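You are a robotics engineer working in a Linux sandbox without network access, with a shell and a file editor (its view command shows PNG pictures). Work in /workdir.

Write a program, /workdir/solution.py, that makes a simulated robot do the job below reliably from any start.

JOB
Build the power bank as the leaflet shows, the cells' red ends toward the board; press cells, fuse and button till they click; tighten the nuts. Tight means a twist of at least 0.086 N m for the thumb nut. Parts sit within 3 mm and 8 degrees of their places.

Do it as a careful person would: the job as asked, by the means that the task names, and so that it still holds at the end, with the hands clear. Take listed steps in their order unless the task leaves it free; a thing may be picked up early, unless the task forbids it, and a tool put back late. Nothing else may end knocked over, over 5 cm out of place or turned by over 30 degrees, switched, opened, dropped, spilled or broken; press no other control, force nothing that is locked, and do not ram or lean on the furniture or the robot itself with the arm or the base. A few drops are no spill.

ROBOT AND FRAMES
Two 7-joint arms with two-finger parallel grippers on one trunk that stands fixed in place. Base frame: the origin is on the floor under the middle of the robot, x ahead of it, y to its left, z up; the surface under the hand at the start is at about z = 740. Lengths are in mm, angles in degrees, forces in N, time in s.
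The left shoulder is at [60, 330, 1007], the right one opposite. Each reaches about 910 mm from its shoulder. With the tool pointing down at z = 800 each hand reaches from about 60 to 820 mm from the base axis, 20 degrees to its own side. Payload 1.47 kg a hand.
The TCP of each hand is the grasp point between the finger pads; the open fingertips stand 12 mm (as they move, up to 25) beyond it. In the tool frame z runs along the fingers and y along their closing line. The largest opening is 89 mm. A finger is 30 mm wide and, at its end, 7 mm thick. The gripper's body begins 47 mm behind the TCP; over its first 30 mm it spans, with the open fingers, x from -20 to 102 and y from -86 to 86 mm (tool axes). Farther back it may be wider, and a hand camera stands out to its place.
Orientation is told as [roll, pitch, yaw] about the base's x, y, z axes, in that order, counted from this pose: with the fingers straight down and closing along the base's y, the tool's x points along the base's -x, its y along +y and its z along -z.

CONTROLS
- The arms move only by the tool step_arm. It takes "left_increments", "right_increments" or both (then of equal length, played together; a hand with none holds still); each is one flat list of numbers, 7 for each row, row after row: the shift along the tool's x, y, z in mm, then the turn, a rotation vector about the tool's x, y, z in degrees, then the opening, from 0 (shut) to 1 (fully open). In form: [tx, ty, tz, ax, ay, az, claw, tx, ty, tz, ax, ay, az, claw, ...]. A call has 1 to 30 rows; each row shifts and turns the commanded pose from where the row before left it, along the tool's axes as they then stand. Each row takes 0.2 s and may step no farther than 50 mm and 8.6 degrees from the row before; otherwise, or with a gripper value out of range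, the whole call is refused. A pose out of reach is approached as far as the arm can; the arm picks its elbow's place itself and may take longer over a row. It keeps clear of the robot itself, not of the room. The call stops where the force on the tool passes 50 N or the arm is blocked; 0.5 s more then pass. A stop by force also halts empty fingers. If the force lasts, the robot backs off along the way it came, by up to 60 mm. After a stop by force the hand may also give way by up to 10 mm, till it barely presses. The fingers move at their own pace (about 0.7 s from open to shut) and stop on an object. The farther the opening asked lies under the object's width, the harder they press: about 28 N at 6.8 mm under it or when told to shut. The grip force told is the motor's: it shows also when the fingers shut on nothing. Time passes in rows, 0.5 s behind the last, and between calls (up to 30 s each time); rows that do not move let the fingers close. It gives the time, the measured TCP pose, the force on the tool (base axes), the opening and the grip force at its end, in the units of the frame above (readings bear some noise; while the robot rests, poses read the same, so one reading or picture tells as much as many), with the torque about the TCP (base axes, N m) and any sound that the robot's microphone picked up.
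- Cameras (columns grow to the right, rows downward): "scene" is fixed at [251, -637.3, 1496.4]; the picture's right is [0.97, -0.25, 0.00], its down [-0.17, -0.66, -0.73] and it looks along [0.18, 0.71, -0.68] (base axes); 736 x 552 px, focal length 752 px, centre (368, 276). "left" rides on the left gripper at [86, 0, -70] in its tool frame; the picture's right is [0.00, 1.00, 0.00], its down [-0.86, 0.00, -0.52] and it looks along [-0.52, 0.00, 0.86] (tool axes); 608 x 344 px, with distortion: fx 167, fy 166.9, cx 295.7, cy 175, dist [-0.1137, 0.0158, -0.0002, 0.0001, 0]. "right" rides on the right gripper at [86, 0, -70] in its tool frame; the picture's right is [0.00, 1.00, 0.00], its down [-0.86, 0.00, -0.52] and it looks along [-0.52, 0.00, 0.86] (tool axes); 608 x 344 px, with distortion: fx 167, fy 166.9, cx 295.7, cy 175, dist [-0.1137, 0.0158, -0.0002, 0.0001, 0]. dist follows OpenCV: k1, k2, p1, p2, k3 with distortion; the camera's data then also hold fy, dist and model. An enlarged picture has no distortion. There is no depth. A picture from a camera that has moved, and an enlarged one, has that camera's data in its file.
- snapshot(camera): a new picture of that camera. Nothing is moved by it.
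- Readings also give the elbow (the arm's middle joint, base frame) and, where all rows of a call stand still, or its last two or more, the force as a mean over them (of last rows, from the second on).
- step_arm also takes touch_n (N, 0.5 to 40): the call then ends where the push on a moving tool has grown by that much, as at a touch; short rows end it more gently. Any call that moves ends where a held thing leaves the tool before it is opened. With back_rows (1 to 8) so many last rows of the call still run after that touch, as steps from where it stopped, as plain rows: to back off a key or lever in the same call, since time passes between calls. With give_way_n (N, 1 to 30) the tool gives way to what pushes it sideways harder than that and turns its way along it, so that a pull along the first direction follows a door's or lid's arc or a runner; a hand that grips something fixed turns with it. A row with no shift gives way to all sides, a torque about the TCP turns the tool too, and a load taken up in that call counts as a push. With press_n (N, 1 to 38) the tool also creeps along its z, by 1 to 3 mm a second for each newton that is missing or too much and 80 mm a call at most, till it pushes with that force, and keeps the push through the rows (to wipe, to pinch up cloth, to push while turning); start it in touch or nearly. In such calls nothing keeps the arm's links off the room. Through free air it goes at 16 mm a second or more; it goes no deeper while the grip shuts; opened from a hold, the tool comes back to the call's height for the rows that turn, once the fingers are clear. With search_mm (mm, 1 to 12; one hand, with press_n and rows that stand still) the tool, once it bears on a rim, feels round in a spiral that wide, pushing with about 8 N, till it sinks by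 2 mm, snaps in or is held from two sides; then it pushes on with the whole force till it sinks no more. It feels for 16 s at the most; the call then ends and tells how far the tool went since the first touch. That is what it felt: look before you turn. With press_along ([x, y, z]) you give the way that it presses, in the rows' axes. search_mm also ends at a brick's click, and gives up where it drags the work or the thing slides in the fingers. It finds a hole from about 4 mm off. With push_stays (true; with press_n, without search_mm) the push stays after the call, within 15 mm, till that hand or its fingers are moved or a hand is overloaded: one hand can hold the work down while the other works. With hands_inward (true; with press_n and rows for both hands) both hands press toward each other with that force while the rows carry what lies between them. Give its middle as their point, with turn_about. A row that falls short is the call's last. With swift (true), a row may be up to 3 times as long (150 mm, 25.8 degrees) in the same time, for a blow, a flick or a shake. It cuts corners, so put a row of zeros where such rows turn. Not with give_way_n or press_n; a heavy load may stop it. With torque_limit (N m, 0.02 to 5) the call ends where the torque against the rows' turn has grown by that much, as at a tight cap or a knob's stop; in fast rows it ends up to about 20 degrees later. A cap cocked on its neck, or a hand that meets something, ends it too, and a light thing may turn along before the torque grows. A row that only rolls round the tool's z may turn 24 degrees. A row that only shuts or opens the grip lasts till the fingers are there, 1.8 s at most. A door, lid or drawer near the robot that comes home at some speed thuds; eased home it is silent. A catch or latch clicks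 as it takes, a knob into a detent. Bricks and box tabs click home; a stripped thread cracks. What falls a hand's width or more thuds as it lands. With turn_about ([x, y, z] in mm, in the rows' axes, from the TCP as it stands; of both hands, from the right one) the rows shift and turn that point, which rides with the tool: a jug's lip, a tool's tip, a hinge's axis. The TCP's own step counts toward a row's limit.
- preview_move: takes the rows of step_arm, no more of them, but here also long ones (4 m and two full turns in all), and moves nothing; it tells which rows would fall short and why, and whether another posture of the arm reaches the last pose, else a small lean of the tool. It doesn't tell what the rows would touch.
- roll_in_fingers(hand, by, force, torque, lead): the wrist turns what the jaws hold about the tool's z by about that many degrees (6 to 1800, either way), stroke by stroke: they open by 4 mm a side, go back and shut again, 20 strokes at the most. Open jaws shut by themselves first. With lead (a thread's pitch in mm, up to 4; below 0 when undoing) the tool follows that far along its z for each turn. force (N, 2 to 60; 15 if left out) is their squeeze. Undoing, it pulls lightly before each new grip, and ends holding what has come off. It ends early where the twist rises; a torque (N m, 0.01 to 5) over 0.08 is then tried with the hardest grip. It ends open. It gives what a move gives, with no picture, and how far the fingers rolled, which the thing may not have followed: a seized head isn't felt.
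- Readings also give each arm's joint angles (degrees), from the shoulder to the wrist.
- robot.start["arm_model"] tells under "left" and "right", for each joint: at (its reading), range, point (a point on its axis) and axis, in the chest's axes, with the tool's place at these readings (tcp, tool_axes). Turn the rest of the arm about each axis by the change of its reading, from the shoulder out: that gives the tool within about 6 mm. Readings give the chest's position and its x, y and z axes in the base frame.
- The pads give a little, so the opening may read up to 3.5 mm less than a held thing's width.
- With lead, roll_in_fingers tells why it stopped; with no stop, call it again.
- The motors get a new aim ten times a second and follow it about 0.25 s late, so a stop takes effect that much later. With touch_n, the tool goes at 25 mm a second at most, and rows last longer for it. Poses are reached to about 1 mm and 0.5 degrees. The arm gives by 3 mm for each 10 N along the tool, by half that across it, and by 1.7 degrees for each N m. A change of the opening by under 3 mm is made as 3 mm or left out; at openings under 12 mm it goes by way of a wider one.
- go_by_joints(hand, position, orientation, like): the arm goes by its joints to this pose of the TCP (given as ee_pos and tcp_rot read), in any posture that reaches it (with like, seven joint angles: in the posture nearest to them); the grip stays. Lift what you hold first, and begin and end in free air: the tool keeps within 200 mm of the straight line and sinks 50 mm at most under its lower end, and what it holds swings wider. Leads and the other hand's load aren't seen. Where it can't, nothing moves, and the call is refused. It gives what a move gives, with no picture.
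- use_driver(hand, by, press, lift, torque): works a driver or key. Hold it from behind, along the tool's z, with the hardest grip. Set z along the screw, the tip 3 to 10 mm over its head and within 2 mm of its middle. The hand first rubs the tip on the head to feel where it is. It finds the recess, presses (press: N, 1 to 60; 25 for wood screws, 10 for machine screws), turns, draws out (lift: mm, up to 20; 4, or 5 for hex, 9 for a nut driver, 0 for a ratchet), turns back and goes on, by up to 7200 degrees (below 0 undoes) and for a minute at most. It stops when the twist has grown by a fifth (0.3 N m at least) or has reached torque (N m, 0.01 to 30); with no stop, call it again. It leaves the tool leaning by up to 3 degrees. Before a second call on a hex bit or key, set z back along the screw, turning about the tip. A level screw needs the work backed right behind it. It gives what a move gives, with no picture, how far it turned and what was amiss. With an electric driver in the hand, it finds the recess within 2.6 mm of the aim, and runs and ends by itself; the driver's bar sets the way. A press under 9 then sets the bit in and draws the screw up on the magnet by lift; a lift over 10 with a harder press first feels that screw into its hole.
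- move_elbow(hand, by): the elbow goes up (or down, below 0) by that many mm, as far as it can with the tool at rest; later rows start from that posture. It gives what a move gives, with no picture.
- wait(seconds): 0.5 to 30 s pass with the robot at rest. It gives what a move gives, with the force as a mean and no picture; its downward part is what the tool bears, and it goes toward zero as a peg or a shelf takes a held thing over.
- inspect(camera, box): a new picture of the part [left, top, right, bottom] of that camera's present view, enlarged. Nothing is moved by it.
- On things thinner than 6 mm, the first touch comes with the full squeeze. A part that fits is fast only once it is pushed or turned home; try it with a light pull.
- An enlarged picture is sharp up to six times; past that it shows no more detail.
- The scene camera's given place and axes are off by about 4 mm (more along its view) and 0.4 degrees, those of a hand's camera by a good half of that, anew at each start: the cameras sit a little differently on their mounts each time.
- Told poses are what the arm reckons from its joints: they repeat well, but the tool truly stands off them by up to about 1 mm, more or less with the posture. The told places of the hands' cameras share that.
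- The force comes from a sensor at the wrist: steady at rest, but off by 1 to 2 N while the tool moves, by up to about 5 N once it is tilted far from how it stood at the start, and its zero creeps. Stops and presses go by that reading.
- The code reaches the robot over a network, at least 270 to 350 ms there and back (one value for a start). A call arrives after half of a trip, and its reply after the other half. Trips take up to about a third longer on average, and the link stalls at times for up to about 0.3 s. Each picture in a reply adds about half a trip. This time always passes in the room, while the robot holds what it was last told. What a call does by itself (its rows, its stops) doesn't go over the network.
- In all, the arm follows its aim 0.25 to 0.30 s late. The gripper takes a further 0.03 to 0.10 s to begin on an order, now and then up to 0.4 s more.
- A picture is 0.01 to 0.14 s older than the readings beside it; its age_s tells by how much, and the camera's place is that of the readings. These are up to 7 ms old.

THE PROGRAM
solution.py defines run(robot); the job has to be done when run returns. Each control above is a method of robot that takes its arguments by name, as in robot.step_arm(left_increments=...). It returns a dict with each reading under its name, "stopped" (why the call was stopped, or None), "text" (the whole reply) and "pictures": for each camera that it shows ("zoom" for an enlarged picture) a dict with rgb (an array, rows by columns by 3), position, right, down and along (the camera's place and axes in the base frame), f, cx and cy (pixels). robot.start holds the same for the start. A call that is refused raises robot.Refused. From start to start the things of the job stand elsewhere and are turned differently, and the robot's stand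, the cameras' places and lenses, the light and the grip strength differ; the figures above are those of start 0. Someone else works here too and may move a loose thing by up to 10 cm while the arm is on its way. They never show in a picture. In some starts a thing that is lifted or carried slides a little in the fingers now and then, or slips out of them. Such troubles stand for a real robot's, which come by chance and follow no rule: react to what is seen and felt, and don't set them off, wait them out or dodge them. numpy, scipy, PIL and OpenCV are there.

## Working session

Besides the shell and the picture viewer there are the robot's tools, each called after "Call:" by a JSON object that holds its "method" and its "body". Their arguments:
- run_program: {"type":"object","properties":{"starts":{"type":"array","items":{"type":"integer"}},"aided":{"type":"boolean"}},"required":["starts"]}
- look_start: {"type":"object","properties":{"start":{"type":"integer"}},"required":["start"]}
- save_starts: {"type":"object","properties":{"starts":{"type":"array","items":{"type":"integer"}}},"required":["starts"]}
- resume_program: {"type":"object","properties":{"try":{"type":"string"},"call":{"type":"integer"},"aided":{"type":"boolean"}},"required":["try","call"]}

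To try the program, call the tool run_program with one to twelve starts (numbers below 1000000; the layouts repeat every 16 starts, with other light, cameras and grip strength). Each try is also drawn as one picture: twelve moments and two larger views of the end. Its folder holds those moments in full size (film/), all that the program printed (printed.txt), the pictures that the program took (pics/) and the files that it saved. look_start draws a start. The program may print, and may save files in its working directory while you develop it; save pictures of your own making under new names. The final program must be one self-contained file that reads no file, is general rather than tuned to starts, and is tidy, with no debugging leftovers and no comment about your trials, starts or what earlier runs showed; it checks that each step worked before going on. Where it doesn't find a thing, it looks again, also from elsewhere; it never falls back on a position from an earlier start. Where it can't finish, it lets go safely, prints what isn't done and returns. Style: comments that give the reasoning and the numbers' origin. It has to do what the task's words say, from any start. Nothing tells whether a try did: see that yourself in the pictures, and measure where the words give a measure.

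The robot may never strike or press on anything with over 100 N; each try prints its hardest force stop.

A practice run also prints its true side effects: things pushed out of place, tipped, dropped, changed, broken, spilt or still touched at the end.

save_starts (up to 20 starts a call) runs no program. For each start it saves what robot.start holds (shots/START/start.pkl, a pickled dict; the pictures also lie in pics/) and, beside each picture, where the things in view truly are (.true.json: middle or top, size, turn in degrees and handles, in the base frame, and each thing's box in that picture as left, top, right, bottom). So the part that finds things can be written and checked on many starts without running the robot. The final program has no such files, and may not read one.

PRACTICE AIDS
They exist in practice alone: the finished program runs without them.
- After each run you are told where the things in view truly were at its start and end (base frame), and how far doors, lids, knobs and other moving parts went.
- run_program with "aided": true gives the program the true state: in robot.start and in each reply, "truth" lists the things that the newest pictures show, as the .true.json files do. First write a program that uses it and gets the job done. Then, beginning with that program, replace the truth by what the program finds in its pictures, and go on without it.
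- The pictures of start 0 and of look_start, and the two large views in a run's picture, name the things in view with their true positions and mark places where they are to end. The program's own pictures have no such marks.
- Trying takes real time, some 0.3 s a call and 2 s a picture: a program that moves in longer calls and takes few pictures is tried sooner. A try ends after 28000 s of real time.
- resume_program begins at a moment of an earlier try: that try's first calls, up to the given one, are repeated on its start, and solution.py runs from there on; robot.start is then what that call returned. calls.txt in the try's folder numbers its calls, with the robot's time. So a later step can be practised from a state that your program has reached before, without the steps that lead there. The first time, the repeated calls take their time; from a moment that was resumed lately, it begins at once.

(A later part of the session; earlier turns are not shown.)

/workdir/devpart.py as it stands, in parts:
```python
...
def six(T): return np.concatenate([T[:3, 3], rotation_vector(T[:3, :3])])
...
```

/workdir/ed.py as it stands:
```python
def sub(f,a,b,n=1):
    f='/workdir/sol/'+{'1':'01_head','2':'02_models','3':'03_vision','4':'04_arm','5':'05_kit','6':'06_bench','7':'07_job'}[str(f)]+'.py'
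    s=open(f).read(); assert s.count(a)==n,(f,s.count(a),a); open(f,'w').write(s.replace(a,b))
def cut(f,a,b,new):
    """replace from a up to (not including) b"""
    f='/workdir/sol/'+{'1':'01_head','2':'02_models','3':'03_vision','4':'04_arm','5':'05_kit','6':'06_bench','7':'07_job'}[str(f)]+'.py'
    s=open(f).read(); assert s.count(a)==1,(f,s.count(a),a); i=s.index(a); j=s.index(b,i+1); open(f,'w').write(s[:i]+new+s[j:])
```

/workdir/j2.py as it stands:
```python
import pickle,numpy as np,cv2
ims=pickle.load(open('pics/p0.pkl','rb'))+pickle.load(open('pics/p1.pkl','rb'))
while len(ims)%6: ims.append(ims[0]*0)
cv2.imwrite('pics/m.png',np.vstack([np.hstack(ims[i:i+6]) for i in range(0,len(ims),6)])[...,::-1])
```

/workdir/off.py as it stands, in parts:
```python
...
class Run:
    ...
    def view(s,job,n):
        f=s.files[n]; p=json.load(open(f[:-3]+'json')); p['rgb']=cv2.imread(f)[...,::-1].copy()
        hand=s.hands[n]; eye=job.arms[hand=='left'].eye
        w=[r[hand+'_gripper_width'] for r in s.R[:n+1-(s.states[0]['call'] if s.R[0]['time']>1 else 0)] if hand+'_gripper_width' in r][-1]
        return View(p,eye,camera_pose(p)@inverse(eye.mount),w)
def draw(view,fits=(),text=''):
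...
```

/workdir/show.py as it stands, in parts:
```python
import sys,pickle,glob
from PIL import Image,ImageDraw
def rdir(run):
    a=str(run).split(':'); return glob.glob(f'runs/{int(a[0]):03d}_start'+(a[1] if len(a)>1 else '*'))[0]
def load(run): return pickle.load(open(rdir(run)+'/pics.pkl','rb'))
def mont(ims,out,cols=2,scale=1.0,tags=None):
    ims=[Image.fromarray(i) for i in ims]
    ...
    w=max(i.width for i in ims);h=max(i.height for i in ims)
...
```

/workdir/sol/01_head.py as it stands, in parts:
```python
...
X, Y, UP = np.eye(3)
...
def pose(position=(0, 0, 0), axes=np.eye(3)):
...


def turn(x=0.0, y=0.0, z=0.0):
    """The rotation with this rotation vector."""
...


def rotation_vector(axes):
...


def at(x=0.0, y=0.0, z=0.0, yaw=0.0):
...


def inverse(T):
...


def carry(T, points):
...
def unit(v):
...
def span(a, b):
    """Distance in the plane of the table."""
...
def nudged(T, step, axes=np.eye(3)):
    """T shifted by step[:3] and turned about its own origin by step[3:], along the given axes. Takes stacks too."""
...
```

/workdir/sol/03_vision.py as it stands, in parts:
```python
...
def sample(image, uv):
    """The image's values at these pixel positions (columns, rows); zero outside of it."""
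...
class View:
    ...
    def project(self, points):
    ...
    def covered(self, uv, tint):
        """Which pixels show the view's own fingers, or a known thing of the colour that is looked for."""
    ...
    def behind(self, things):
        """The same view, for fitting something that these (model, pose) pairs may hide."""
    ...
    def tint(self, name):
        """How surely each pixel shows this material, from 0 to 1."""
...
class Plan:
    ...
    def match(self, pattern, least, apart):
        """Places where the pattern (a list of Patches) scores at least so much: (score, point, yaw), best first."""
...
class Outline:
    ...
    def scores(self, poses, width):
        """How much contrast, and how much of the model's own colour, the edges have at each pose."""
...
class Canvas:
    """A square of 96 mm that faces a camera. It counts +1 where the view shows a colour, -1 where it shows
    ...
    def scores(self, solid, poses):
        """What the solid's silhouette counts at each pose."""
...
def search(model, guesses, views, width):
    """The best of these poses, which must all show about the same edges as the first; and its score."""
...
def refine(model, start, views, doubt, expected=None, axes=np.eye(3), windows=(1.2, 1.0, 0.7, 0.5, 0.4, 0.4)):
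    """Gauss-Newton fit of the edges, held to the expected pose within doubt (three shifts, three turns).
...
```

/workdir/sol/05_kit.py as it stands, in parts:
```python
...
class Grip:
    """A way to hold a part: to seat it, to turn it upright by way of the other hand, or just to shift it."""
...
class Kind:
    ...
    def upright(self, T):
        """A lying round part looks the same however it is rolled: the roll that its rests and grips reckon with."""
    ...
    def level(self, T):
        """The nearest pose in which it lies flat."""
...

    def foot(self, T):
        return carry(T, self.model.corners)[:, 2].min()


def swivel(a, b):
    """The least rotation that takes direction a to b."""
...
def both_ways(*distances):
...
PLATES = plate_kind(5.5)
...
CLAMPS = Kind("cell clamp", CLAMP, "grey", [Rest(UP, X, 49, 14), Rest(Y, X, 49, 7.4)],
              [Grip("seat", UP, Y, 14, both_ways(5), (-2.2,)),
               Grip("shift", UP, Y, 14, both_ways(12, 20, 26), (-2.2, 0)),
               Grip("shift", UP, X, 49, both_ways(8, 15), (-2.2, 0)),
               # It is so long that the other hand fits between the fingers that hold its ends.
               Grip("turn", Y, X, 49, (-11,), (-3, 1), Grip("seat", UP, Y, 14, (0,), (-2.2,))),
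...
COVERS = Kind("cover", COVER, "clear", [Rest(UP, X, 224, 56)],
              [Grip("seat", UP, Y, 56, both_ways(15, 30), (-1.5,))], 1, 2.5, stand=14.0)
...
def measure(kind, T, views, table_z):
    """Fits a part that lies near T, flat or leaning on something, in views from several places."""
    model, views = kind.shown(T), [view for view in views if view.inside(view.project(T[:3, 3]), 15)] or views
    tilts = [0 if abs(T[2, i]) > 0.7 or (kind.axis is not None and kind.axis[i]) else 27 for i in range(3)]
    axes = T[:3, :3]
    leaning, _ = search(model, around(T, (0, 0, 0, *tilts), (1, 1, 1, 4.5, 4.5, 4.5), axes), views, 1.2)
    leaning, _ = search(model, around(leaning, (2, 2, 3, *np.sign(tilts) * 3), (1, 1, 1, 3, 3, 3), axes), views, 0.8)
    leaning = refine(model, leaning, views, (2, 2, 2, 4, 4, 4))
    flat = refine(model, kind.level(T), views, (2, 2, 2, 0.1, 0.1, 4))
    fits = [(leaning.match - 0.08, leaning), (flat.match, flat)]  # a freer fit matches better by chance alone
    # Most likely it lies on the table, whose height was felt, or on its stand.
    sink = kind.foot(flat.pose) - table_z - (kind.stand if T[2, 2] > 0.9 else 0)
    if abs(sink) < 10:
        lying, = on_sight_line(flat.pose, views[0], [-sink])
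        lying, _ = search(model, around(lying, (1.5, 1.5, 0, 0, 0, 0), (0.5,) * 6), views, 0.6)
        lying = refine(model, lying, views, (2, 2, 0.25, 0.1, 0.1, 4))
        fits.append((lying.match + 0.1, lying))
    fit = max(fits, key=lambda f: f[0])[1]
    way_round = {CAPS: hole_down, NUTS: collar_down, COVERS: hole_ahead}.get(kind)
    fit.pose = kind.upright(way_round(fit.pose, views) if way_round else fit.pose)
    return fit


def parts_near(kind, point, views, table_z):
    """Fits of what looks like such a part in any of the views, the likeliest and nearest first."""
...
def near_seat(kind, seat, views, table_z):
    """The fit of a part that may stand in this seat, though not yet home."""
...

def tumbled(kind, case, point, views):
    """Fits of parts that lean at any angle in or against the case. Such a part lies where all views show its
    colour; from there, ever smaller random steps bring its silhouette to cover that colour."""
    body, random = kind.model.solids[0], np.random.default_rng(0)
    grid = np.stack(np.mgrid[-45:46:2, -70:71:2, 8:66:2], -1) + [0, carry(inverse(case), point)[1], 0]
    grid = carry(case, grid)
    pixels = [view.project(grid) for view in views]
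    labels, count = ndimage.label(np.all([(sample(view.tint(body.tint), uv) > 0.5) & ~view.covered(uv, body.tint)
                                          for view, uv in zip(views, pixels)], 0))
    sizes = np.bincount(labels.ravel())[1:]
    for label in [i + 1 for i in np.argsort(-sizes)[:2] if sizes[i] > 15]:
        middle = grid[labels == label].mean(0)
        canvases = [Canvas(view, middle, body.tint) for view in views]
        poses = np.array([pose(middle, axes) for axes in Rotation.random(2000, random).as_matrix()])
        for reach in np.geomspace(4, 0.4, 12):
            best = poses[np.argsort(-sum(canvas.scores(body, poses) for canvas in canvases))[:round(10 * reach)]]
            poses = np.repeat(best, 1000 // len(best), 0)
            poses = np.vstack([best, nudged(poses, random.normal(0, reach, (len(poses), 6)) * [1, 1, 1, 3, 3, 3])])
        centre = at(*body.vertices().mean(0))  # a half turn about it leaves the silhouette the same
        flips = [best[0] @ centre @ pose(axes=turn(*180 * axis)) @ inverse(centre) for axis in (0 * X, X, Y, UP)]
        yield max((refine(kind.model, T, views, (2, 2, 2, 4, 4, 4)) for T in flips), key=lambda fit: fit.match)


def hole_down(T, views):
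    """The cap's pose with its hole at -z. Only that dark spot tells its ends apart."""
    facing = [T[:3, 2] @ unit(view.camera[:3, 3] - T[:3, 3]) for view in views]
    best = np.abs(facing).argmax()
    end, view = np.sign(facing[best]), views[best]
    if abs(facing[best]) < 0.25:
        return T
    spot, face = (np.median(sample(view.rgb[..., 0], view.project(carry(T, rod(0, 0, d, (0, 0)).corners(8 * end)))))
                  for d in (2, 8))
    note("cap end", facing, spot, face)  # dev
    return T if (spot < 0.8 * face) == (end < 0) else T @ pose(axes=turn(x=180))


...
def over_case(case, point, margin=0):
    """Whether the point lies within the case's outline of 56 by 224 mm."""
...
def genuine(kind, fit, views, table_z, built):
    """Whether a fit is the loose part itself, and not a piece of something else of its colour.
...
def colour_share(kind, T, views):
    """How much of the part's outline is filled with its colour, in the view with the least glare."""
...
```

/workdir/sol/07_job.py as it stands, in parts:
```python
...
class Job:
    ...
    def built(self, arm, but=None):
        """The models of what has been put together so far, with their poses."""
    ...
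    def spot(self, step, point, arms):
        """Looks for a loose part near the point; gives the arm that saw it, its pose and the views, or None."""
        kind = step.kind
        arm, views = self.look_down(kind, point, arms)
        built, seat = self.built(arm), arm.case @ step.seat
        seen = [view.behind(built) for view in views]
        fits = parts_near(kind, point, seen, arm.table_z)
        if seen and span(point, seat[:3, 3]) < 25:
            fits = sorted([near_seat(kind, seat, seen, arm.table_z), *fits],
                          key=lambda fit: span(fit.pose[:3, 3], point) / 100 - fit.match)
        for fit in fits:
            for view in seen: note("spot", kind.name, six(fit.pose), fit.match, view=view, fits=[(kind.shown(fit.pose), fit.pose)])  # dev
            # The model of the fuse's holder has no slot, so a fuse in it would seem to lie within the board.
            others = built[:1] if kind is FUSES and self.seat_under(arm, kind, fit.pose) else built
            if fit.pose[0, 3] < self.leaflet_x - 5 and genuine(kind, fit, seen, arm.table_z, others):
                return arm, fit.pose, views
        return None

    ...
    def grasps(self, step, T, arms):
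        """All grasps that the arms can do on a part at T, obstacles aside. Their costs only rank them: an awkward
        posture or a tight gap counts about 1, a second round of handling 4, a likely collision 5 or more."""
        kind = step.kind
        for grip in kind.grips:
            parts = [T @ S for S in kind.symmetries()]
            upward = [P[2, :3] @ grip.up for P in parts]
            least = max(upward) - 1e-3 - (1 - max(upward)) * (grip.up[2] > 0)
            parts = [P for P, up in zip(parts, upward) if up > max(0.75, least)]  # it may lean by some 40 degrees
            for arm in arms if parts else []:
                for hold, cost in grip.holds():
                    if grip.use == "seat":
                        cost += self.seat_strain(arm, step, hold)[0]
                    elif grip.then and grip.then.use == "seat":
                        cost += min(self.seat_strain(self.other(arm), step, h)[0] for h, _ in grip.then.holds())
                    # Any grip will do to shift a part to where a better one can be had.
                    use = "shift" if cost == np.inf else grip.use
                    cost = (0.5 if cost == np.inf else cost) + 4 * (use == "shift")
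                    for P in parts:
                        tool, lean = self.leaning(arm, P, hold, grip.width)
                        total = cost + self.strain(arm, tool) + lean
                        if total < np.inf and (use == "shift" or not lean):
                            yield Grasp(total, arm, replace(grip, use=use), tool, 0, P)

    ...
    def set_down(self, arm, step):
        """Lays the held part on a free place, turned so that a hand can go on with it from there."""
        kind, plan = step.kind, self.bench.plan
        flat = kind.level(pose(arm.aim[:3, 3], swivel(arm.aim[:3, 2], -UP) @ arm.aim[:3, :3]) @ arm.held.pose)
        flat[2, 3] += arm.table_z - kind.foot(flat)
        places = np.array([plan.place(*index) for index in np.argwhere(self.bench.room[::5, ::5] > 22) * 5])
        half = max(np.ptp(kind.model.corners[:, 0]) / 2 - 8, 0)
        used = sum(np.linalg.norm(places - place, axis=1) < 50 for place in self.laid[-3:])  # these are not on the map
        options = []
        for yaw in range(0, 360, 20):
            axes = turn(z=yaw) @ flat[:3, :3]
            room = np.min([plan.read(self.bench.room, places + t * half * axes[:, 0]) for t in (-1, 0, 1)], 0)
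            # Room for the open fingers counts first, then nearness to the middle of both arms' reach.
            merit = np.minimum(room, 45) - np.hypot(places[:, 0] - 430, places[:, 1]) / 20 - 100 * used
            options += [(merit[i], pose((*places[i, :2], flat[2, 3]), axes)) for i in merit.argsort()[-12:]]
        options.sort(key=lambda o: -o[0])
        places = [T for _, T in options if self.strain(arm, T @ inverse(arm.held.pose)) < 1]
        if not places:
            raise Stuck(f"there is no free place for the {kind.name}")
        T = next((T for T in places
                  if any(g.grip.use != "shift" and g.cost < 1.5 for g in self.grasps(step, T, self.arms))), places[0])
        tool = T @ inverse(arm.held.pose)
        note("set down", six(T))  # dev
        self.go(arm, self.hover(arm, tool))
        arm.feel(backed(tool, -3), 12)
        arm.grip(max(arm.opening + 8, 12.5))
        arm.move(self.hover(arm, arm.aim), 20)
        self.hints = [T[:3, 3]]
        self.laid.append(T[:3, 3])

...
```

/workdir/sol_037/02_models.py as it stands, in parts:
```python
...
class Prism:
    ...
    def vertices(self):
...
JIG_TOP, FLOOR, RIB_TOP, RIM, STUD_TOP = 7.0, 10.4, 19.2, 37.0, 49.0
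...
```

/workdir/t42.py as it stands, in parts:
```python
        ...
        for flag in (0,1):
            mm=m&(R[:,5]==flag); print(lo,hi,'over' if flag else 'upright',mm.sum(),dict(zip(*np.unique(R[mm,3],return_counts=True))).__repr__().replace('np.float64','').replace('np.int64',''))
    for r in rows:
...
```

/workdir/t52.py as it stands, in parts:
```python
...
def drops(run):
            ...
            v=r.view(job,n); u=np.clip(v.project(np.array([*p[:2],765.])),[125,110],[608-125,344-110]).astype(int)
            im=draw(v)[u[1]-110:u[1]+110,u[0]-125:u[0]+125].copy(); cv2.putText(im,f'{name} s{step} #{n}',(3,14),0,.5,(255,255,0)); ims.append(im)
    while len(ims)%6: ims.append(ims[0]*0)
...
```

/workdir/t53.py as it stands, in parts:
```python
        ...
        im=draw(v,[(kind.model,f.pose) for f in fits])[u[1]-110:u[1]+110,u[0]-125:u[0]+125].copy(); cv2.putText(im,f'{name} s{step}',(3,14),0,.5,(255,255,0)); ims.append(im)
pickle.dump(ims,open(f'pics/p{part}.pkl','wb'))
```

```bash
cd /workdir && cat > t54.py <<'E'
from t52 import *
ims=[]; D=drops(int(sys.argv[1])); part=int(sys.argv[2])
def polish(kind,T,views):
    random=np.random.default_rng(0)
    for reach,width in ((1.5,1.0),(0.7,0.6)):
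        T,_=search(kind.model,np.vstack([[T],nudged(np.tile(T,(600,1,1)),random.normal(0,reach,(600,6))*[1,1,1,2,2,2])]),views,width)
    return refine(kind.model,T,views,(2,2,2,4,4,4))
for name,r,call,step,p,ns in D[part::2]:
    job=r.job(call); kind=PLATES
    views=[r.view(job,n) for n in ns]; arm=views[0].eye.arm; built=job.built(arm); seen=[x.behind(built) for x in views]; t=time.time()
    fits=list(tumbled(kind,arm.case,p,seen)); 
    out=[]
    for f in fits:
        g=polish(kind,f.pose,seen); m=measure(kind,f.pose,seen,arm.table_z)
        out.append(g)
        print(name,step,six(f.pose).round(),'raw %.2f pol %.2f meas %.2f'%(f.match,g.match,m.match),[round(refine(kind.model,g.pose,[v],(1,1,1,1,1,1)).match,2) for v in seen],'col %.2f'%colour_share(kind,g.pose,seen),genuine(kind,g,seen,arm.table_z,built),flush=True)
    print('      near',[(six(f.pose).round()[:3],round(f.match,2),round(colour_share(kind,f.pose,seen),2),genuine(kind,f,seen,arm.table_z,built)) for f in parts_near(kind,p,seen,arm.table_z)],flush=True)
    for v in seen:
        u=np.clip(v.project(np.array([*p[:2],765.])),[125,110],[608-125,344-110]).astype(int)
        im=draw(v,[(kind.model,f.pose) for f in out])[u[1]-110:u[1]+110,u[0]-125:u[0]+125].copy(); cv2.putText(im,f'{name} s{step}',(3,14),0,.5,(255,255,0)); ims.append(im)
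pickle.dump(ims,open(f'pics/p{part}.pkl','wb'))
E
(python3 t54.py 38 0 > o1.txt 2>&1 & python3 t54.py 38 1 > o2.txt 2>&1; wait); cat o1.txt o2.txt | sed 's/array//g; s/np.float64//g; s/np.True_/T/g; s/np.False_/F/g' | cut -c1-200; python3 j2.py
```

```text
38:48 0 [397.   6. 774.  -4.  61.   9.] raw 0.32 pol 0.53 meas 0.30 [(0.82), (0.51)] col 0.78 True
      near [(([394.,   8., 763.]), (0.26), (0.4), False), (([407.,   4., 755.]), (0.26), (0.62), False), (([398.,   3., 777.]), (0.28), (0.84), False), (([384.,   3., 754.]), (0.32), (0.55), False)]
38:49 0 [ 557. -126.  764.   20. -135.   81.] raw 0.25 pol 0.37 meas 0.50 [(0.47), (0.48)] col 0.79 False
      near [(([ 556., -126.,  766.]), (0.52), (0.81), T), (([ 553., -136.,  757.]), (0.35), (0.87), False), (([ 553., -126.,  764.]), (0.41), (0.76), F), (([ 553., -116.,  755.]), (0.31), (0.82), Fals
38:50 1 [521.  32. 753. 126. -36. 101.] raw 0.23 pol 0.28 meas 0.32 [(0.42), (0.24)] col 0.22 False
      near [(([504.,  30., 755.]), (0.3), (0.29), False), (([510.,  23., 755.]), (0.41), (0.75), F)]
38:51 1 [407. -64. 764.  89.  20. -32.] raw 0.58 pol 0.59 meas 0.59 [(0.7), (0.54)] col 0.84 True
38:51 1 [410. -20. 774.   3. 146.   2.] raw 0.56 pol 0.56 meas 0.58 [(0.71), (0.58)] col 0.68 True
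      near [(([408., -14., 762.]), (0.31), (0.62), False), (([410., -21., 774.]), (0.66), (0.75), T), (([409., -63., 759.]), (0.28), (0.68), False), (([429.,  -0., 741.]), (0.19), (0.56), False)]
38:53 0 [407.  20. 761. -85.   0.   1.] raw 0.56 pol 0.59 meas 0.56 [(0.68), (0.52)] col 0.70 True
      near [(([407.,  20., 761.]), (0.56), (0.7), T), (([407.,  20., 761.]), (0.56), (0.7), T), (([405.,  10., 755.]), (0.43), (0.68), F), (([385.,   7., 755.]), (0.34), (0.41), False)]
38:54 0 [ 559.  -43.  776. -171.   -2.   53.] raw 0.57 pol 0.68 meas 0.69 [(0.77), (0.67)] col 0.60 True
      near [(([556., -43., 769.]), (0.41), (0.74), F), (([560., -44., 777.]), (0.42), (0.41), F), (([555., -37., 755.]), (0.36), (0.41), False), (([548., -41., 782.]), (0.6), (0.6), T)]
38:56 0 [ 456.  -87.  774. -171.    4.   51.] raw 0.65 pol 0.66 meas 0.66 [(0.68), (0.7)] col 0.76 True
      near [(([457., -88., 765.]), (0.38), (0.7), F), (([458., -84., 765.]), (0.39), (0.53), F), (([460., -81., 754.]), (0.39), (0.46), F), (([459., -87., 754.]), (0.39), (0.77), F)]
38:59 0 [ 455.   71.  763.   26. -112.  110.] raw 0.58 pol 0.67 meas 0.68 [(0.62), (0.81)] col 0.83 True
      near [(([453.,  71., 761.]), (0.38), (0.77), F), (([455.,  71., 762.]), (0.57), (0.82), T), (([456.,  62., 755.]), (0.22), (0.87), False), (([471.,  71., 757.]), (0.35), (0.48), False)]
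38:60 0 [430. -44. 773. -28. -73. -42.] raw 0.20 pol 0.21 meas 0.27 [(0.15), (0.3)] col 0.18 False
38:60 0 [424. -33. 757. -21. -70. -42.] raw 0.22 pol 0.34 meas 0.25 [(0.34), (0.41)] col 0.37 False
      near [(([430., -42., 776.]), (0.24), (0.22), False), (([417., -45., 755.]), (0.4), (0.57), False), (([409., -43., 755.]), (0.4), (0.59), F), (([397., -38., 755.]), (0.32), (0.19), False)]
38:61 1 [569. -59. 756.  41. -41. -83.] raw 0.49 pol 0.60 meas 0.72 [(0.63), (0.76)] col 0.82 True
38:61 1 [547. -15. 773.   5.  95.  -2.] raw 0.48 pol 0.51 meas 0.40 [(0.88), (0.41)] col 0.85 True
      near [(([557., -15., 755.]), (0.36), (0.52), F), (([540.,  -7., 755.]), (0.26), (0.69), False), (([569., -58., 756.]), (0.71), (0.77), T), (([538.,  -2., 755.]), (0.23), (0.62), False)]
38:63 1 [409. 118. 770.   2.  80. 124.] raw 0.39 pol 0.51 meas 0.48 [(0.54), (0.52)] col 0.84 True
      near [(([413., 126., 755.]), (0.22), (0.98), False), (([409., 119., 771.]), (0.64), (0.82), T), (([405., 109., 755.]), (0.53), (0.94), F), (([407., 110., 770.]), (0.34), (0.88), False)]
38:48 1 [ 405.  -15.  757. -116.  -61.   77.] raw 0.32 pol 0.39 meas 0.45 [(0.43), (0.38)] col 0.73 False
      near [(([475.,  96., 748.]), (0.39), (0.85), T), (([465.,  80., 755.]), (0.29), (0.67), False), (([462.,  86., 741.]), (0.23), (0.65), False), (([403.,   9., 761.]), (0.84), (0.44), False)]
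38:50 0 [507. -15. 765.  79.  25. -25.] raw 0.57 pol 0.71 meas 0.72 [(0.81), (0.72)] col 0.82 True
      near [(([506., -15., 764.]), (0.46), (0.79), T), (([509., -22., 774.]), (0.2), (0.74), False), (([508., -17., 768.]), (0.37), (0.74), F), (([505.,  -5., 755.]), (0.28), (0.68), False)]
38:51 0 [406. -67. 762.  85.  21. -24.] raw 0.45 pol 0.52 meas 0.53 [(0.62), (0.55)] col 0.81 True
      near [(([407., -68., 765.]), (0.43), (0.77), F), (([407., -68., 764.]), (0.42), (0.78), F), (([433., -96., 769.]), (0.3), (0.19), False), (([410., -59., 755.]), (0.25), (0.62), False)]
38:51 2 [419.  32. 779. -52. -67.  91.] raw 0.10 pol 0.12 meas 0.10 [(0.1), (0.13)] col 0.91 False
      near [(([400.,  46., 755.]), (0.43), (0.9), False), (([398.,  43., 754.]), (0.44), (0.92), F), (([429.,  49., 755.]), (0.18), (0.69), False), (([406.,  37., 764.]), (0.31), (0.92), False)]
38:53 1 [406.  79. 770.  -3.  95.   0.] raw 0.33 pol 0.44 meas 0.47 [(0.48), (0.5)] col 0.71 False
      near [(([419.,  84., 755.]), (0.18), (0.34), False), (([406.,  80., 755.]), (0.31), (0.49), False), (([395.,  81., 782.]), (0.27), (0.43), False)]
38:54 1 [ 551.   30.  775.    1. -131.    1.] raw 0.57 pol 0.65 meas 0.63 [(0.77), (0.59)] col 0.66 True
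      near [(([553.,  26., 755.]), (0.29), (0.58), False), (([550.,  30., 755.]), (0.38), (0.76), False), (([557.,  33., 786.]), (0.32), (0.59), False), (([552.,  30., 755.]), (0.35), (0.72), F)]
38:57 0 [458. -27. 763. -17. 108. 114.] raw 0.60 pol 0.68 meas 0.67 [(0.68), (0.73)] col 0.84 True
      near [(([458., -28., 760.]), (0.5), (0.83), T), (([459., -29., 760.]), (0.31), (0.74), False), (([458., -21., 755.]), (0.25), (0.82), False), (([480., -31., 750.]), (0.51), (0.53), False)]
38:59 1 [ 449.  129.  767.  123.    0. -128.] raw 0.45 pol 0.51 meas 0.47 [(0.72), (0.4)] col 0.69 False
      near [(([466., 138., 755.]), (0.3), (0.28), False), (([439., 116., 741.]), (0.62), (0.38), False)]
38:61 0 [560. -85. 782.   1.  74.   2.] raw 0.50 pol 0.49 meas 0.44 [(0.82), (0.41)] col 0.69 True
38:61 0 [560. -85. 780.   2.  76.   2.] raw 0.43 pol 0.46 meas 0.46 [(0.79), (0.37)] col 0.74 True
      near [(([559., -72., 755.]), (0.27), (0.58), False), (([560., -83., 755.]), (0.27), (0.5), False), (([533., -74., 755.]), (0.19), (0.33), False), (([539., -64., 742.]), (0.19), (0.56), False)]
38:63 0 [ 397.   59.  772. -129.   -6. -120.] raw 0.36 pol 0.64 meas 0.26 [(0.69), (0.61)] col 0.68 True
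      near [(([403.,  59., 755.]), (0.23), (0.54), False), (([386.,  60., 788.]), (0.28), (0.44), False)]
```

View /workdir/pics/m.png

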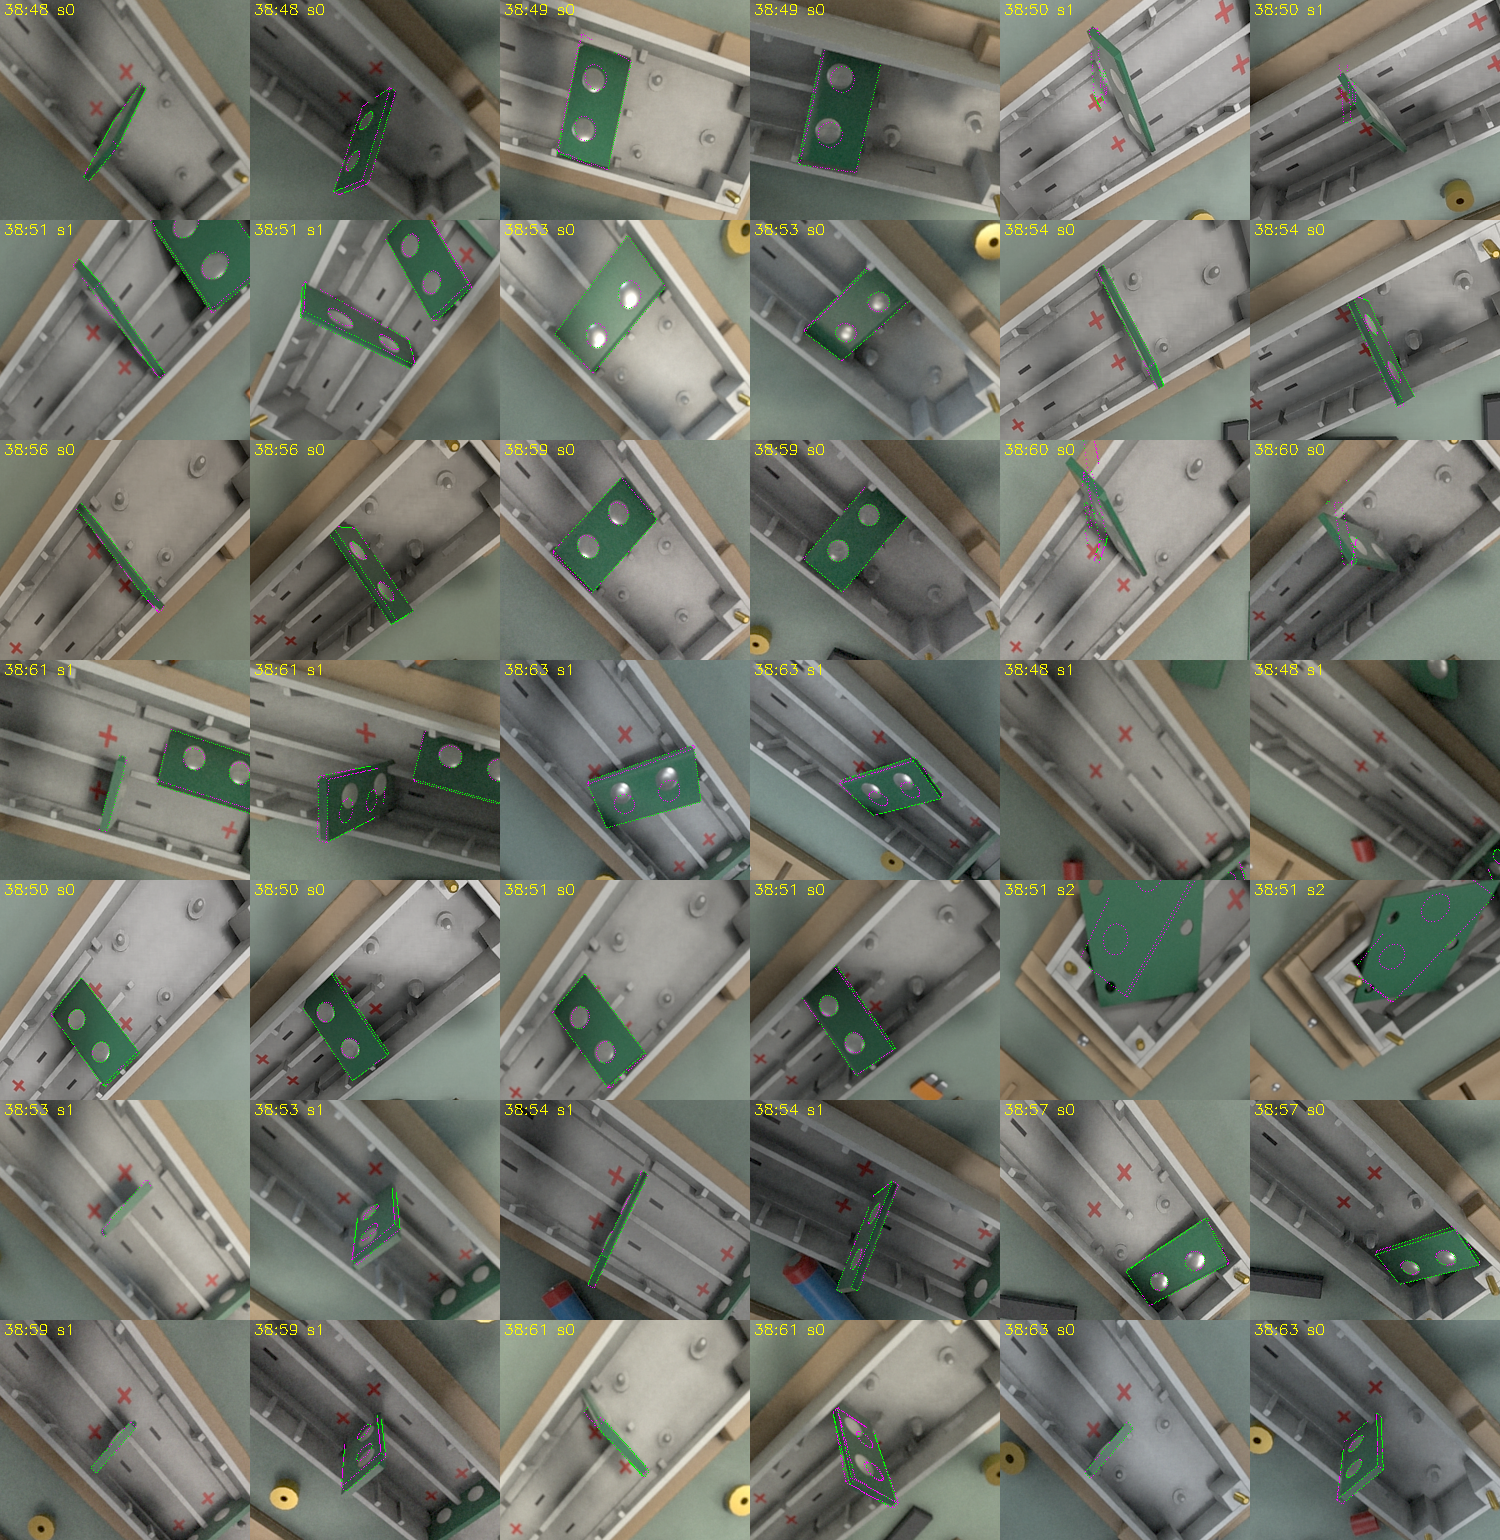

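```bash
cd /workdir && cat > e40.py <<'E'
from ed import *
cut(5,'def tumbled(kind','def hole_down(','''def tumbled(kind, case, point, views, table_z):
    """Fits of parts that lean at any angle in the case. Such a part lies where all views show its colour; from
    there, ever smaller random steps bring its silhouette to cover that colour, and then its edges to match."""
    def scattered(poses, reach):
        more = np.repeat(poses, 800 // len(poses), 0)
        more = nudged(more, random.normal(0, reach, (len(more), 6)) * [1, 1, 1, 3, 3, 3])
        lowest = (more[:, 2, :3] @ body.vertices().T).min(1)
        more[:, 2, 3] = np.maximum(more[:, 2, 3], table_z + FLOOR - 1 - lowest)
        return np.vstack([poses, more])

    def polished(T):
        for reach in (1.2, 0.6):
            T, _ = search(kind.model, scattered([T], reach), views, 0.9 * reach)
        return refine(kind.model, T, views, (2, 2, 2, 4, 4, 4))

    body, random = kind.model.solids[0], np.random.default_rng(0)
    grid = np.stack(np.mgrid[-35:36:2, -70:71:2, 10:66:2], -1) + [0, carry(inverse(case), point)[1], 0]
    grid = carry(case, grid)
    pixels = [view.project(grid) for view in views]
    labels, _ = ndimage.label(np.all([(sample(view.tint(body.tint), uv) > 0.4) & ~view.covered(uv, body.tint)
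                                      for view, uv in zip(views, pixels)], 0))
    sizes = np.bincount(labels.ravel())[1:]
    for label in [i + 1 for i in np.argsort(-sizes)[:2] if sizes[i] > 15]:
        middle = grid[labels == label].mean(0)
        canvases = [Canvas(view, middle, body.tint) for view in views]
        poses = np.array([pose(middle, axes) for axes in Rotation.random(2000, random).as_matrix()])
        for reach in np.geomspace(4, 0.4, 12):
            best = poses[np.argsort(-sum(canvas.scores(body, poses) for canvas in canvases))[:round(10 * reach)]]
            poses = scattered(best, reach)
        centre = at(*body.vertices().mean(0))  # a half turn about it leaves the silhouette the same
        flips = [best[0] @ centre @ pose(axes=turn(*180 * axis)) @ inverse(centre) for axis in (0 * X, X, Y, UP)]
        yield measure(kind, max(map(polished, flips), key=lambda fit: fit.match).pose, views, table_z)


''')
sub(5,'''    leaning = refine(model, leaning, views, (2, 2, 2, 4, 4, 4))
''','''    leaning = max((refine(model, P, views, (2, 2, 2, 4, 4, 4)) for P in (leaning, T)), key=lambda fit: fit.match)
''')
E
python3 e40.py; cat ed.py; cat > t53.py <<'E'
from t52 import *
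ims=[]; D=drops(int(sys.argv[1])); part=int(sys.argv[2]); KIND={}
for name,r,call,step,p,ns in D[part::2]:
    job=r.job(call); kind=PLATES
    views=[r.view(job,n) for n in ns]; arm=views[0].eye.arm; built=job.built(arm); seen=[x.behind(built) for x in views]; t=time.time()
    fits=list(tumbled(kind,arm.case,p,seen,arm.table_z)); 
    print(name,step,'%.1fs'%(time.time()-t),[(six(f.pose).round(),float(round(f.match,2)),round(colour_share(kind,f.pose,seen),2),bool(genuine(kind,f,seen,arm.table_z,built))) for f in fits],flush=True)
    for v in seen:
        u=np.clip(v.project(np.array([*p[:2],765.])),[125,110],[608-125,344-110]).astype(int)
        im=draw(v,[(kind.model,f.pose) for f in fits])[u[1]-110:u[1]+110,u[0]-125:u[0]+125].copy(); cv2.putText(im,f'{name} s{step}',(3,14),0,.5,(255,255,0)); ims.append(im)
pickle.dump(ims,open(f'pics/p{part}.pkl','wb'))
E
(python3 t53.py 38 0 > o1.txt 2>&1 & python3 t53.py 38 1 > o2.txt 2>&1; wait); cat o1.txt o2.txt | sed 's/array//g' | cut -c1-200; python3 j2.py
```

```text
def sub(f,a,b,n=1):
    f='/workdir/sol/'+{'1':'01_head','2':'02_models','3':'03_vision','4':'04_arm','5':'05_kit','6':'06_bench','7':'07_job'}[str(f)]+'.py'
    s=open(f).read(); assert s.count(a)==n,(f,s.count(a),a); open(f,'w').write(s.replace(a,b))
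def cut(f,a,b,new):
    """replace from a up to (not including) b"""
    f='/workdir/sol/'+{'1':'01_head','2':'02_models','3':'03_vision','4':'04_arm','5':'05_kit','6':'06_bench','7':'07_job'}[str(f)]+'.py'
    s=open(f).read(); assert s.count(a)==1,(f,s.count(a),a); i=s.index(a); j=s.index(b,i+1); open(f,'w').write(s[:i]+new+s[j:])
38:48 0 3.7s [(([ 398.,    8.,  777.,  -84.,    3., -150.]), 0.63, np.float64(0.76), True)]
38:49 0 3.8s [(([ 556., -126.,  763.,  -24., -114., -112.]), 0.53, np.float64(0.81), True)]
38:50 1 4.1s [(([ 513.,   26.,  774., -158.,   -1.,  -57.]), 0.66, np.float64(0.48), True)]
38:51 1 8.1s [(([407., -64., 764.,  89.,  20., -32.]), 0.59, np.float64(0.84), True), (([410., -20., 774.,   3., 146.,   1.]), 0.58, np.float64(0.68), True)]
38:53 0 4.2s [(([ 407.,   20.,  761.,    0., -127., -127.]), 0.56, np.float64(0.7), True)]
38:54 0 3.9s [(([ 560.,  -43.,  774.,  -53.,   -1., -170.]), 0.57, np.float64(0.71), True)]
38:56 0 3.4s [(([ 456.,  -87.,  773., -171.,    4.,   52.]), 0.66, np.float64(0.76), True)]
38:59 0 3.6s [(([ 455.,   71.,  762.,   28., -105.,  118.]), 0.68, np.float64(0.83), True)]
38:60 0 5.2s [(([426., -38., 775.,  98., -39., 112.]), 0.28, np.float64(0.22), False), (([428., -39., 764.,  28.,  87., -28.]), 0.26, np.float64(0.24), False)]
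38:61 1 5.0s [(([569., -58., 756.,  51., -52., -78.]), 0.72, np.float64(0.77), True), (([549., -16., 774., 126.,  -3., 126.]), 0.52, np.float64(0.81), True)]
38:63 1 3.0s [(([409., 119., 771., 101., -35.,  -7.]), 0.65, np.float64(0.82), True)]
38:48 1 3.5s [(([408., -16., 772.,  -0.,  -0.,  67.]), 0.36, np.float64(0.87), False)]
38:50 0 4.1s [(([507., -15., 763.,  87.,  24., -27.]), 0.74, np.float64(0.82), True)]
38:51 0 4.0s [(([407., -67., 763.,  88.,  21., -26.]), 0.53, np.float64(0.81), True)]
38:51 2 4.1s [(([423.,  30., 779.,  66.,  74.,  74.]), 0.12, np.float64(0.86), False)]
38:53 1 3.3s [(([408.,  80., 776.,   4.,  90.,  -4.]), 0.61, np.float64(0.62), True)]
38:54 1 3.6s [(([ 551.,   30.,  776.,    1., -135.,    1.]), 0.66, np.float64(0.64), True)]
38:57 0 4.8s [(([458., -27., 761., -93., -10., -25.]), 0.68, np.float64(0.84), True)]
38:59 1 3.3s [(([449., 129., 764.,   0., -90.,   1.]), 0.47, np.float64(0.72), False)]
38:61 0 6.2s [(([ 561.,  -85.,  781., -106.,    2., -144.]), 0.49, np.float64(0.68), True), (([ 561.,  -85.,  781., -141.,   -6.,  112.]), 0.5, np.float64(0.73), True)]
38:63 0 2.9s [(([ 398.,   60.,  775., -127.,   -0., -127.]), 0.62, np.float64(0.69), True)]
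```

```bash
cd /workdir && cat > e41.py <<'E'
from ed import *
sub(5,'''    if abs(sink) < 10:
''','''    if abs(sink) < 8:  # the case's floor is higher than that
''')
sub(5,'''    def foot(self, T):
''','''    def released(self, T):
        """The pose to let it go in: turned toward a rest by 15 degrees at most, from where it falls by itself."""
        T = self.upright(T)
        ups = [(sign * T[:3, :3] @ rest.up, rest.ground == "table") for rest in self.rests for sign in (1, -1)]
        way = rotation_vector(swivel(max(ups, key=lambda up: up[0][2] + 0.3 * up[1])[0], UP))
        return pose(T[:3, 3], turn(*unit(way) * min(np.linalg.norm(way), 15)) @ T[:3, :3])

    def makeshifts(self, T):
        """Grips for shifting a part that leans: on its highest corner, from as nearly above as may be."""
        body, leans = self.model.solids[0].vertices(), all(abs(T[2, :3] @ rest.up) < 0.985 for rest in self.rests)
        for across in (X, Y, UP) if leans else ():
            slope, extent = T[2, :3] @ across, self.model.corners @ across
            if abs(slope) < 0.6 and np.ptp(extent) < 70:  # at least one of three axes slopes by less than that
                up = unit(T[2, :3] - slope * across)
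                top = body[(body @ up).argmax()]
                middles = tuple(0.6 * top @ np.cross(across, up) + np.array(both_ways(6, 11)))
                yield Grip("shift", up, across, np.ptp(extent), middles, tuple(top @ up - np.array([9, 6, 4, 2.5])),
                           aside=(extent.min() + extent.max()) / 2, cost=0.5 + 4 * abs(slope))

    def foot(self, T):
''')
sub(7,'''        for grip in kind.grips:
            parts =''','''        for grip in (*kind.grips, *kind.makeshifts(T)):
            parts =''')
sub(7,'''        flat = kind.level(pose(arm.aim[:3, 3], swivel(arm.aim[:3, 2], -UP) @ arm.aim[:3, :3]) @ arm.held.pose)
''','''        flat = kind.released(pose(arm.aim[:3, 3], swivel(arm.aim[:3, 2], -UP) @ arm.aim[:3, :3]) @ arm.held.pose)
''')
cut(7,'''        if seen and span(point, seat[:3, 3]) < 25:
''','''        for fit in fits:
''','''        if seen and over_case(arm.case, point, 20):  # it may stand in its seat, or lie anywhere else in there
            fits = [*fits, near_seat(kind, seat, seen, arm.table_z)]
            if kind not in (CLAMPS, COVERS):  # their colour doesn't tell them from the case
                fits += tumbled(kind, arm.case, point, seen, arm.table_z)
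            fits.sort(key=lambda fit: span(fit.pose[:3, 3], point) / 200 - fit.match)
''')
E
python3 e41.py; grep -n "Dropped\|isinstance" sol/*.py dev.py devpart.py x3[68].py; sed -n 1,200p devpart.py | head -120
```

```text
sol/01_head.py:30:class Dropped(Setback):
sol/04_arm.py:125:                raise Dropped(carry(self.tool, self.held.pose[:3, 3]))
sol/07_job.py:690:                if isinstance(trouble, Dropped):
devpart.py:10:    print(*[round(float(x), 2) if isinstance(x, (float, np.floating)) else x for x in a], file=_D.log, flush=True)
x36.py:22:    raise Dropped(place)
x38.py:16:    raise Dropped(place)


# ================================================================ DEV ONLY
import pickle as _pk, os as _os, time as _time, types as _ty
_D = _ty.SimpleNamespace(log=None, n=0, k=0, t=0, calls=[], cpu=_time.process_time())
np.set_printoptions(precision=2, suppress=True, linewidth=200)
def six(T): return np.concatenate([T[:3, 3], rotation_vector(T[:3, :3])])
def _say(*a):
    if _D.log is None: _D.log = open('log.txt', 'w')
    print(*[round(float(x), 2) if isinstance(x, (float, np.floating)) else x for x in a], file=_D.log, flush=True)
def note(*a, view=None, fits=(), relief=None):
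    tag = ''
    if relief is not None and relief[1].cost > 1.5:
        R, g = relief; _D.k += 1; tag = f'[d{_D.k:03d}]'
        a_ = (255 * (sample(R.plan.views[0].rgb, R.plan.pixels[0]) / 255.) ** .65).astype(np.uint8)
        b_ = cv2.applyColorMap(np.clip((R.heights - R.plan.z) * 6, 0, 255).astype(np.uint8), cv2.COLORMAP_VIRIDIS)[..., ::-1].copy()
        for p in carry(g.tool, finger_soles(g.grip.width, g.opening, 0)):
            r, c = np.round(p[:2] - R.plan.low).astype(int)
            if 0 <= r < len(b_) and 0 <= c < len(b_):
                if R.heights[r, c] > max(p[2], R.plan.z + 1): b_[r, c] = (255, 0, 0)
                elif p[2] < R.plan.z + 25 and p[2] < g.tool[2, 3] - 18: b_[r, c] = (255, 255, 255)
        im = cv2.resize(np.hstack([a_[::-1, ::-1], b_[::-1, ::-1]]), (608, 304), interpolation=cv2.INTER_NEAREST)
        cv2.putText(im, f'{_D.k} {a[0]} #{_D.n}', (3, 14), 0, .5, (255, 255, 0)); cv2.imwrite(f'd{_D.k:03d}.jpg', im[..., ::-1])
    if view is not None:
        _D.k += 1; tag = f'[d{_D.k:03d}]'
        im = (255 * (view.rgb / 255.) ** .65).astype(np.uint8)
        for m, T in fits:
            o = Outline(m, T, view)
            if len(o.points):
                g, w = o.weighed_gaps(0.4)
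                for uv, ww in zip(np.round(o.uv).astype(int), w):
                    if 0 <= uv[1] < im.shape[0] and 0 <= uv[0] < im.shape[1]: im[uv[1], uv[0]] = (0, 255, 0) if ww > .4 else (255, 0, 255)
        cv2.putText(im, f'{_D.k} {a[0]} #{_D.n}', (3, 14), 0, .5, (255, 255, 0))
        cv2.imwrite(f'd{_D.k:03d}.jpg', im[..., ::-1], [cv2.IMWRITE_JPEG_QUALITY, 93, cv2.IMWRITE_JPEG_SAMPLING_FACTOR, cv2.IMWRITE_JPEG_SAMPLING_FACTOR_444])
    _say('  @', *a, tag)
class Recorder:
    def __init__(s, robot):
        s._r, s.start, s.Refused = robot, robot.start, robot.Refused
        global RESUME
        if robot.start['time'] > 1:
            RESUME = min(RESUMES, key=lambda r: np.abs(np.array(r[3]) - [robot.start['right_ee_pos'], robot.start['left_ee_pos']]).sum() + abs(r[2] - robot.start['time']) / 10)
            _prepare(); _D.t = robot.start['time']
        _D.n = RESUME[1] if RESUME else 0
        s._f = open('replies.pkl', 'wb'); s._dump(robot.start)
    def _dump(s, r):
        r = dict(r); r['pictures'] = {k: {a: (b if a != 'rgb' else b.shape) for a, b in p.items()} for k, p in r.get('pictures', {}).items()}
        _pk.dump(r, s._f); s._f.flush()
    def __getattr__(s, name):
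        def call(**kw):
            r = getattr(s._r, name)(**kw); _D.n += 1; s._dump(r); _D.t = r.get('time', _D.t); _D.last = r
            if _D.t > T_MAX and not getattr(_D, 'over', 0): _D.over = 1; raise Stuck('dev: time')
            if name == 'inspect': _say(f'#{_D.n} look {kw["camera"]}'); return r
            h = kw.get('hand') or ('left' if 'left_increments' in kw else 'right')
            extra = [l for l in r['text'].split('\n') if not l.startswith(('left_', 'right_', 'time', 'chest', 'stops so'))]
            extra = ' | '.join(extra).replace("the force on the tool changed by as much as was asked; the commanded pose now lies on the row's line, as far along as the tool got", 'TOUCH')
            opts = {k: v for k, v in kw.items() if not k.endswith('increments') and k != 'hand'}
            j = r[h + '_joint angles']
            _say(f'#{_D.n} t{_D.t} {h[0]} {name if name != "step_arm" else len(kw[h + "_increments"]) // 7}', opts or '', r[h + '_ee_pos'], r[h + '_tcp_rot'], 'F', r[h + '_force'], 'w', r[h + '_gripper_width'], f'J3 {j[2]:.0f} J7 {j[6]:.0f}', extra[:400])
            return r
        return call
def checkpoint(job):
    _say(f'==== step {len(job.done)} {STEPS[len(job.done)].kind.name} call {_D.n} t{_D.t} cpu {_time.process_time() - _D.cpu:.0f}')
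    st = dict(done=len(job.done), surveys=job.surveys, leaflet_x=job.leaflet_x, call=_D.n, leads=job.bench.leads, arms=[
        dict(aim=a.aim, asked=a.asked, case=a.case, table_z=a.table_z, parked=a.parked, mount=a.eye.mount, pairs=a.eye.pairs, offset=a.offset, correction=a.eye.correction,
             table_colour=a.eye.table_colour, lens=a.eye.lens if not job.done else None) for a in job.arms],
        views=[(cv2.imencode('.png', v.rgb.astype(np.uint8))[1], v.f, v.centre, v.told, v.tool, v.eye.arm.hand) for v in job.bench.views] if getattr(_D, 'bench', None) is not job.bench else None)
    if not hasattr(_D, 'bench'):
        for d, a in zip(st['arms'], job.arms): d['lens'] = a.eye.lens
    _D.bench = job.bench
    with open('state.pkl', 'ab') as f: _pk.dump(st, f)
    if len(job.done) == STOP_AT: raise Stuck('dev stop')
_states = []
def _prepare():
    with open(RESUME[0] + '/state.pkl', 'rb') as _f:
        while not _states or _states[-1]['call'] < RESUME[1]: _states.append(_pk.load(_f))
    def _init(s, arm):
        i = int(arm.hand == 'left'); d = _states[-1]['arms'][i]
        s.arm, s.lens, s.mount, s.correction, s.table_colour = arm, _states[0]['arms'][i]['lens'], d['mount'], d['correction'], d['table_colour']
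        s.pairs, arm.offset = d['pairs'], d['offset']
    Eye.__init__ = _init
def restore(job):
    if not RESUME: return
    st = _states[-1]
    for a, d in zip(job.arms, st['arms']):
        for k in ('aim', 'asked', 'case', 'table_z', 'parked'): setattr(a, k, d[k])
    job.done, job.surveys, job.leaflet_x = STEPS[:st['done']], st['surveys'], st['leaflet_x']
    views = []
    for png, f, c, told, tool, hand in [s['views'] for s in _states if s['views']][-1]:
        p = dict(rgb=cv2.imdecode(png, 1), f=f, cx=c[0] + .5, cy=c[1] + .5, position=told[:3, 3], right=told[:3, 0], down=told[:3, 1], along=told[:3, 2])
        views.append(View(p, job.arms[hand == 'left'].eye, tool, OPEN))
    job.bench = Bench(views); job.bench.leads = st['leads']; job.find_kit = lambda: None
def dev_setback():
    _D.sb = getattr(_D, 'sb', 0) + 1
    if _D.sb > MAX_SB: raise Stuck('dev: too many setbacks')
if ONLY: STEPS[:] = [STEPS[i] for i in ONLY]
def _variant(n):
    for k in range(100):
        try: _os.mkdir(f'/tmp/variant_{RUN_ID}_{k}'); return k % n
        except FileExistsError: pass
```

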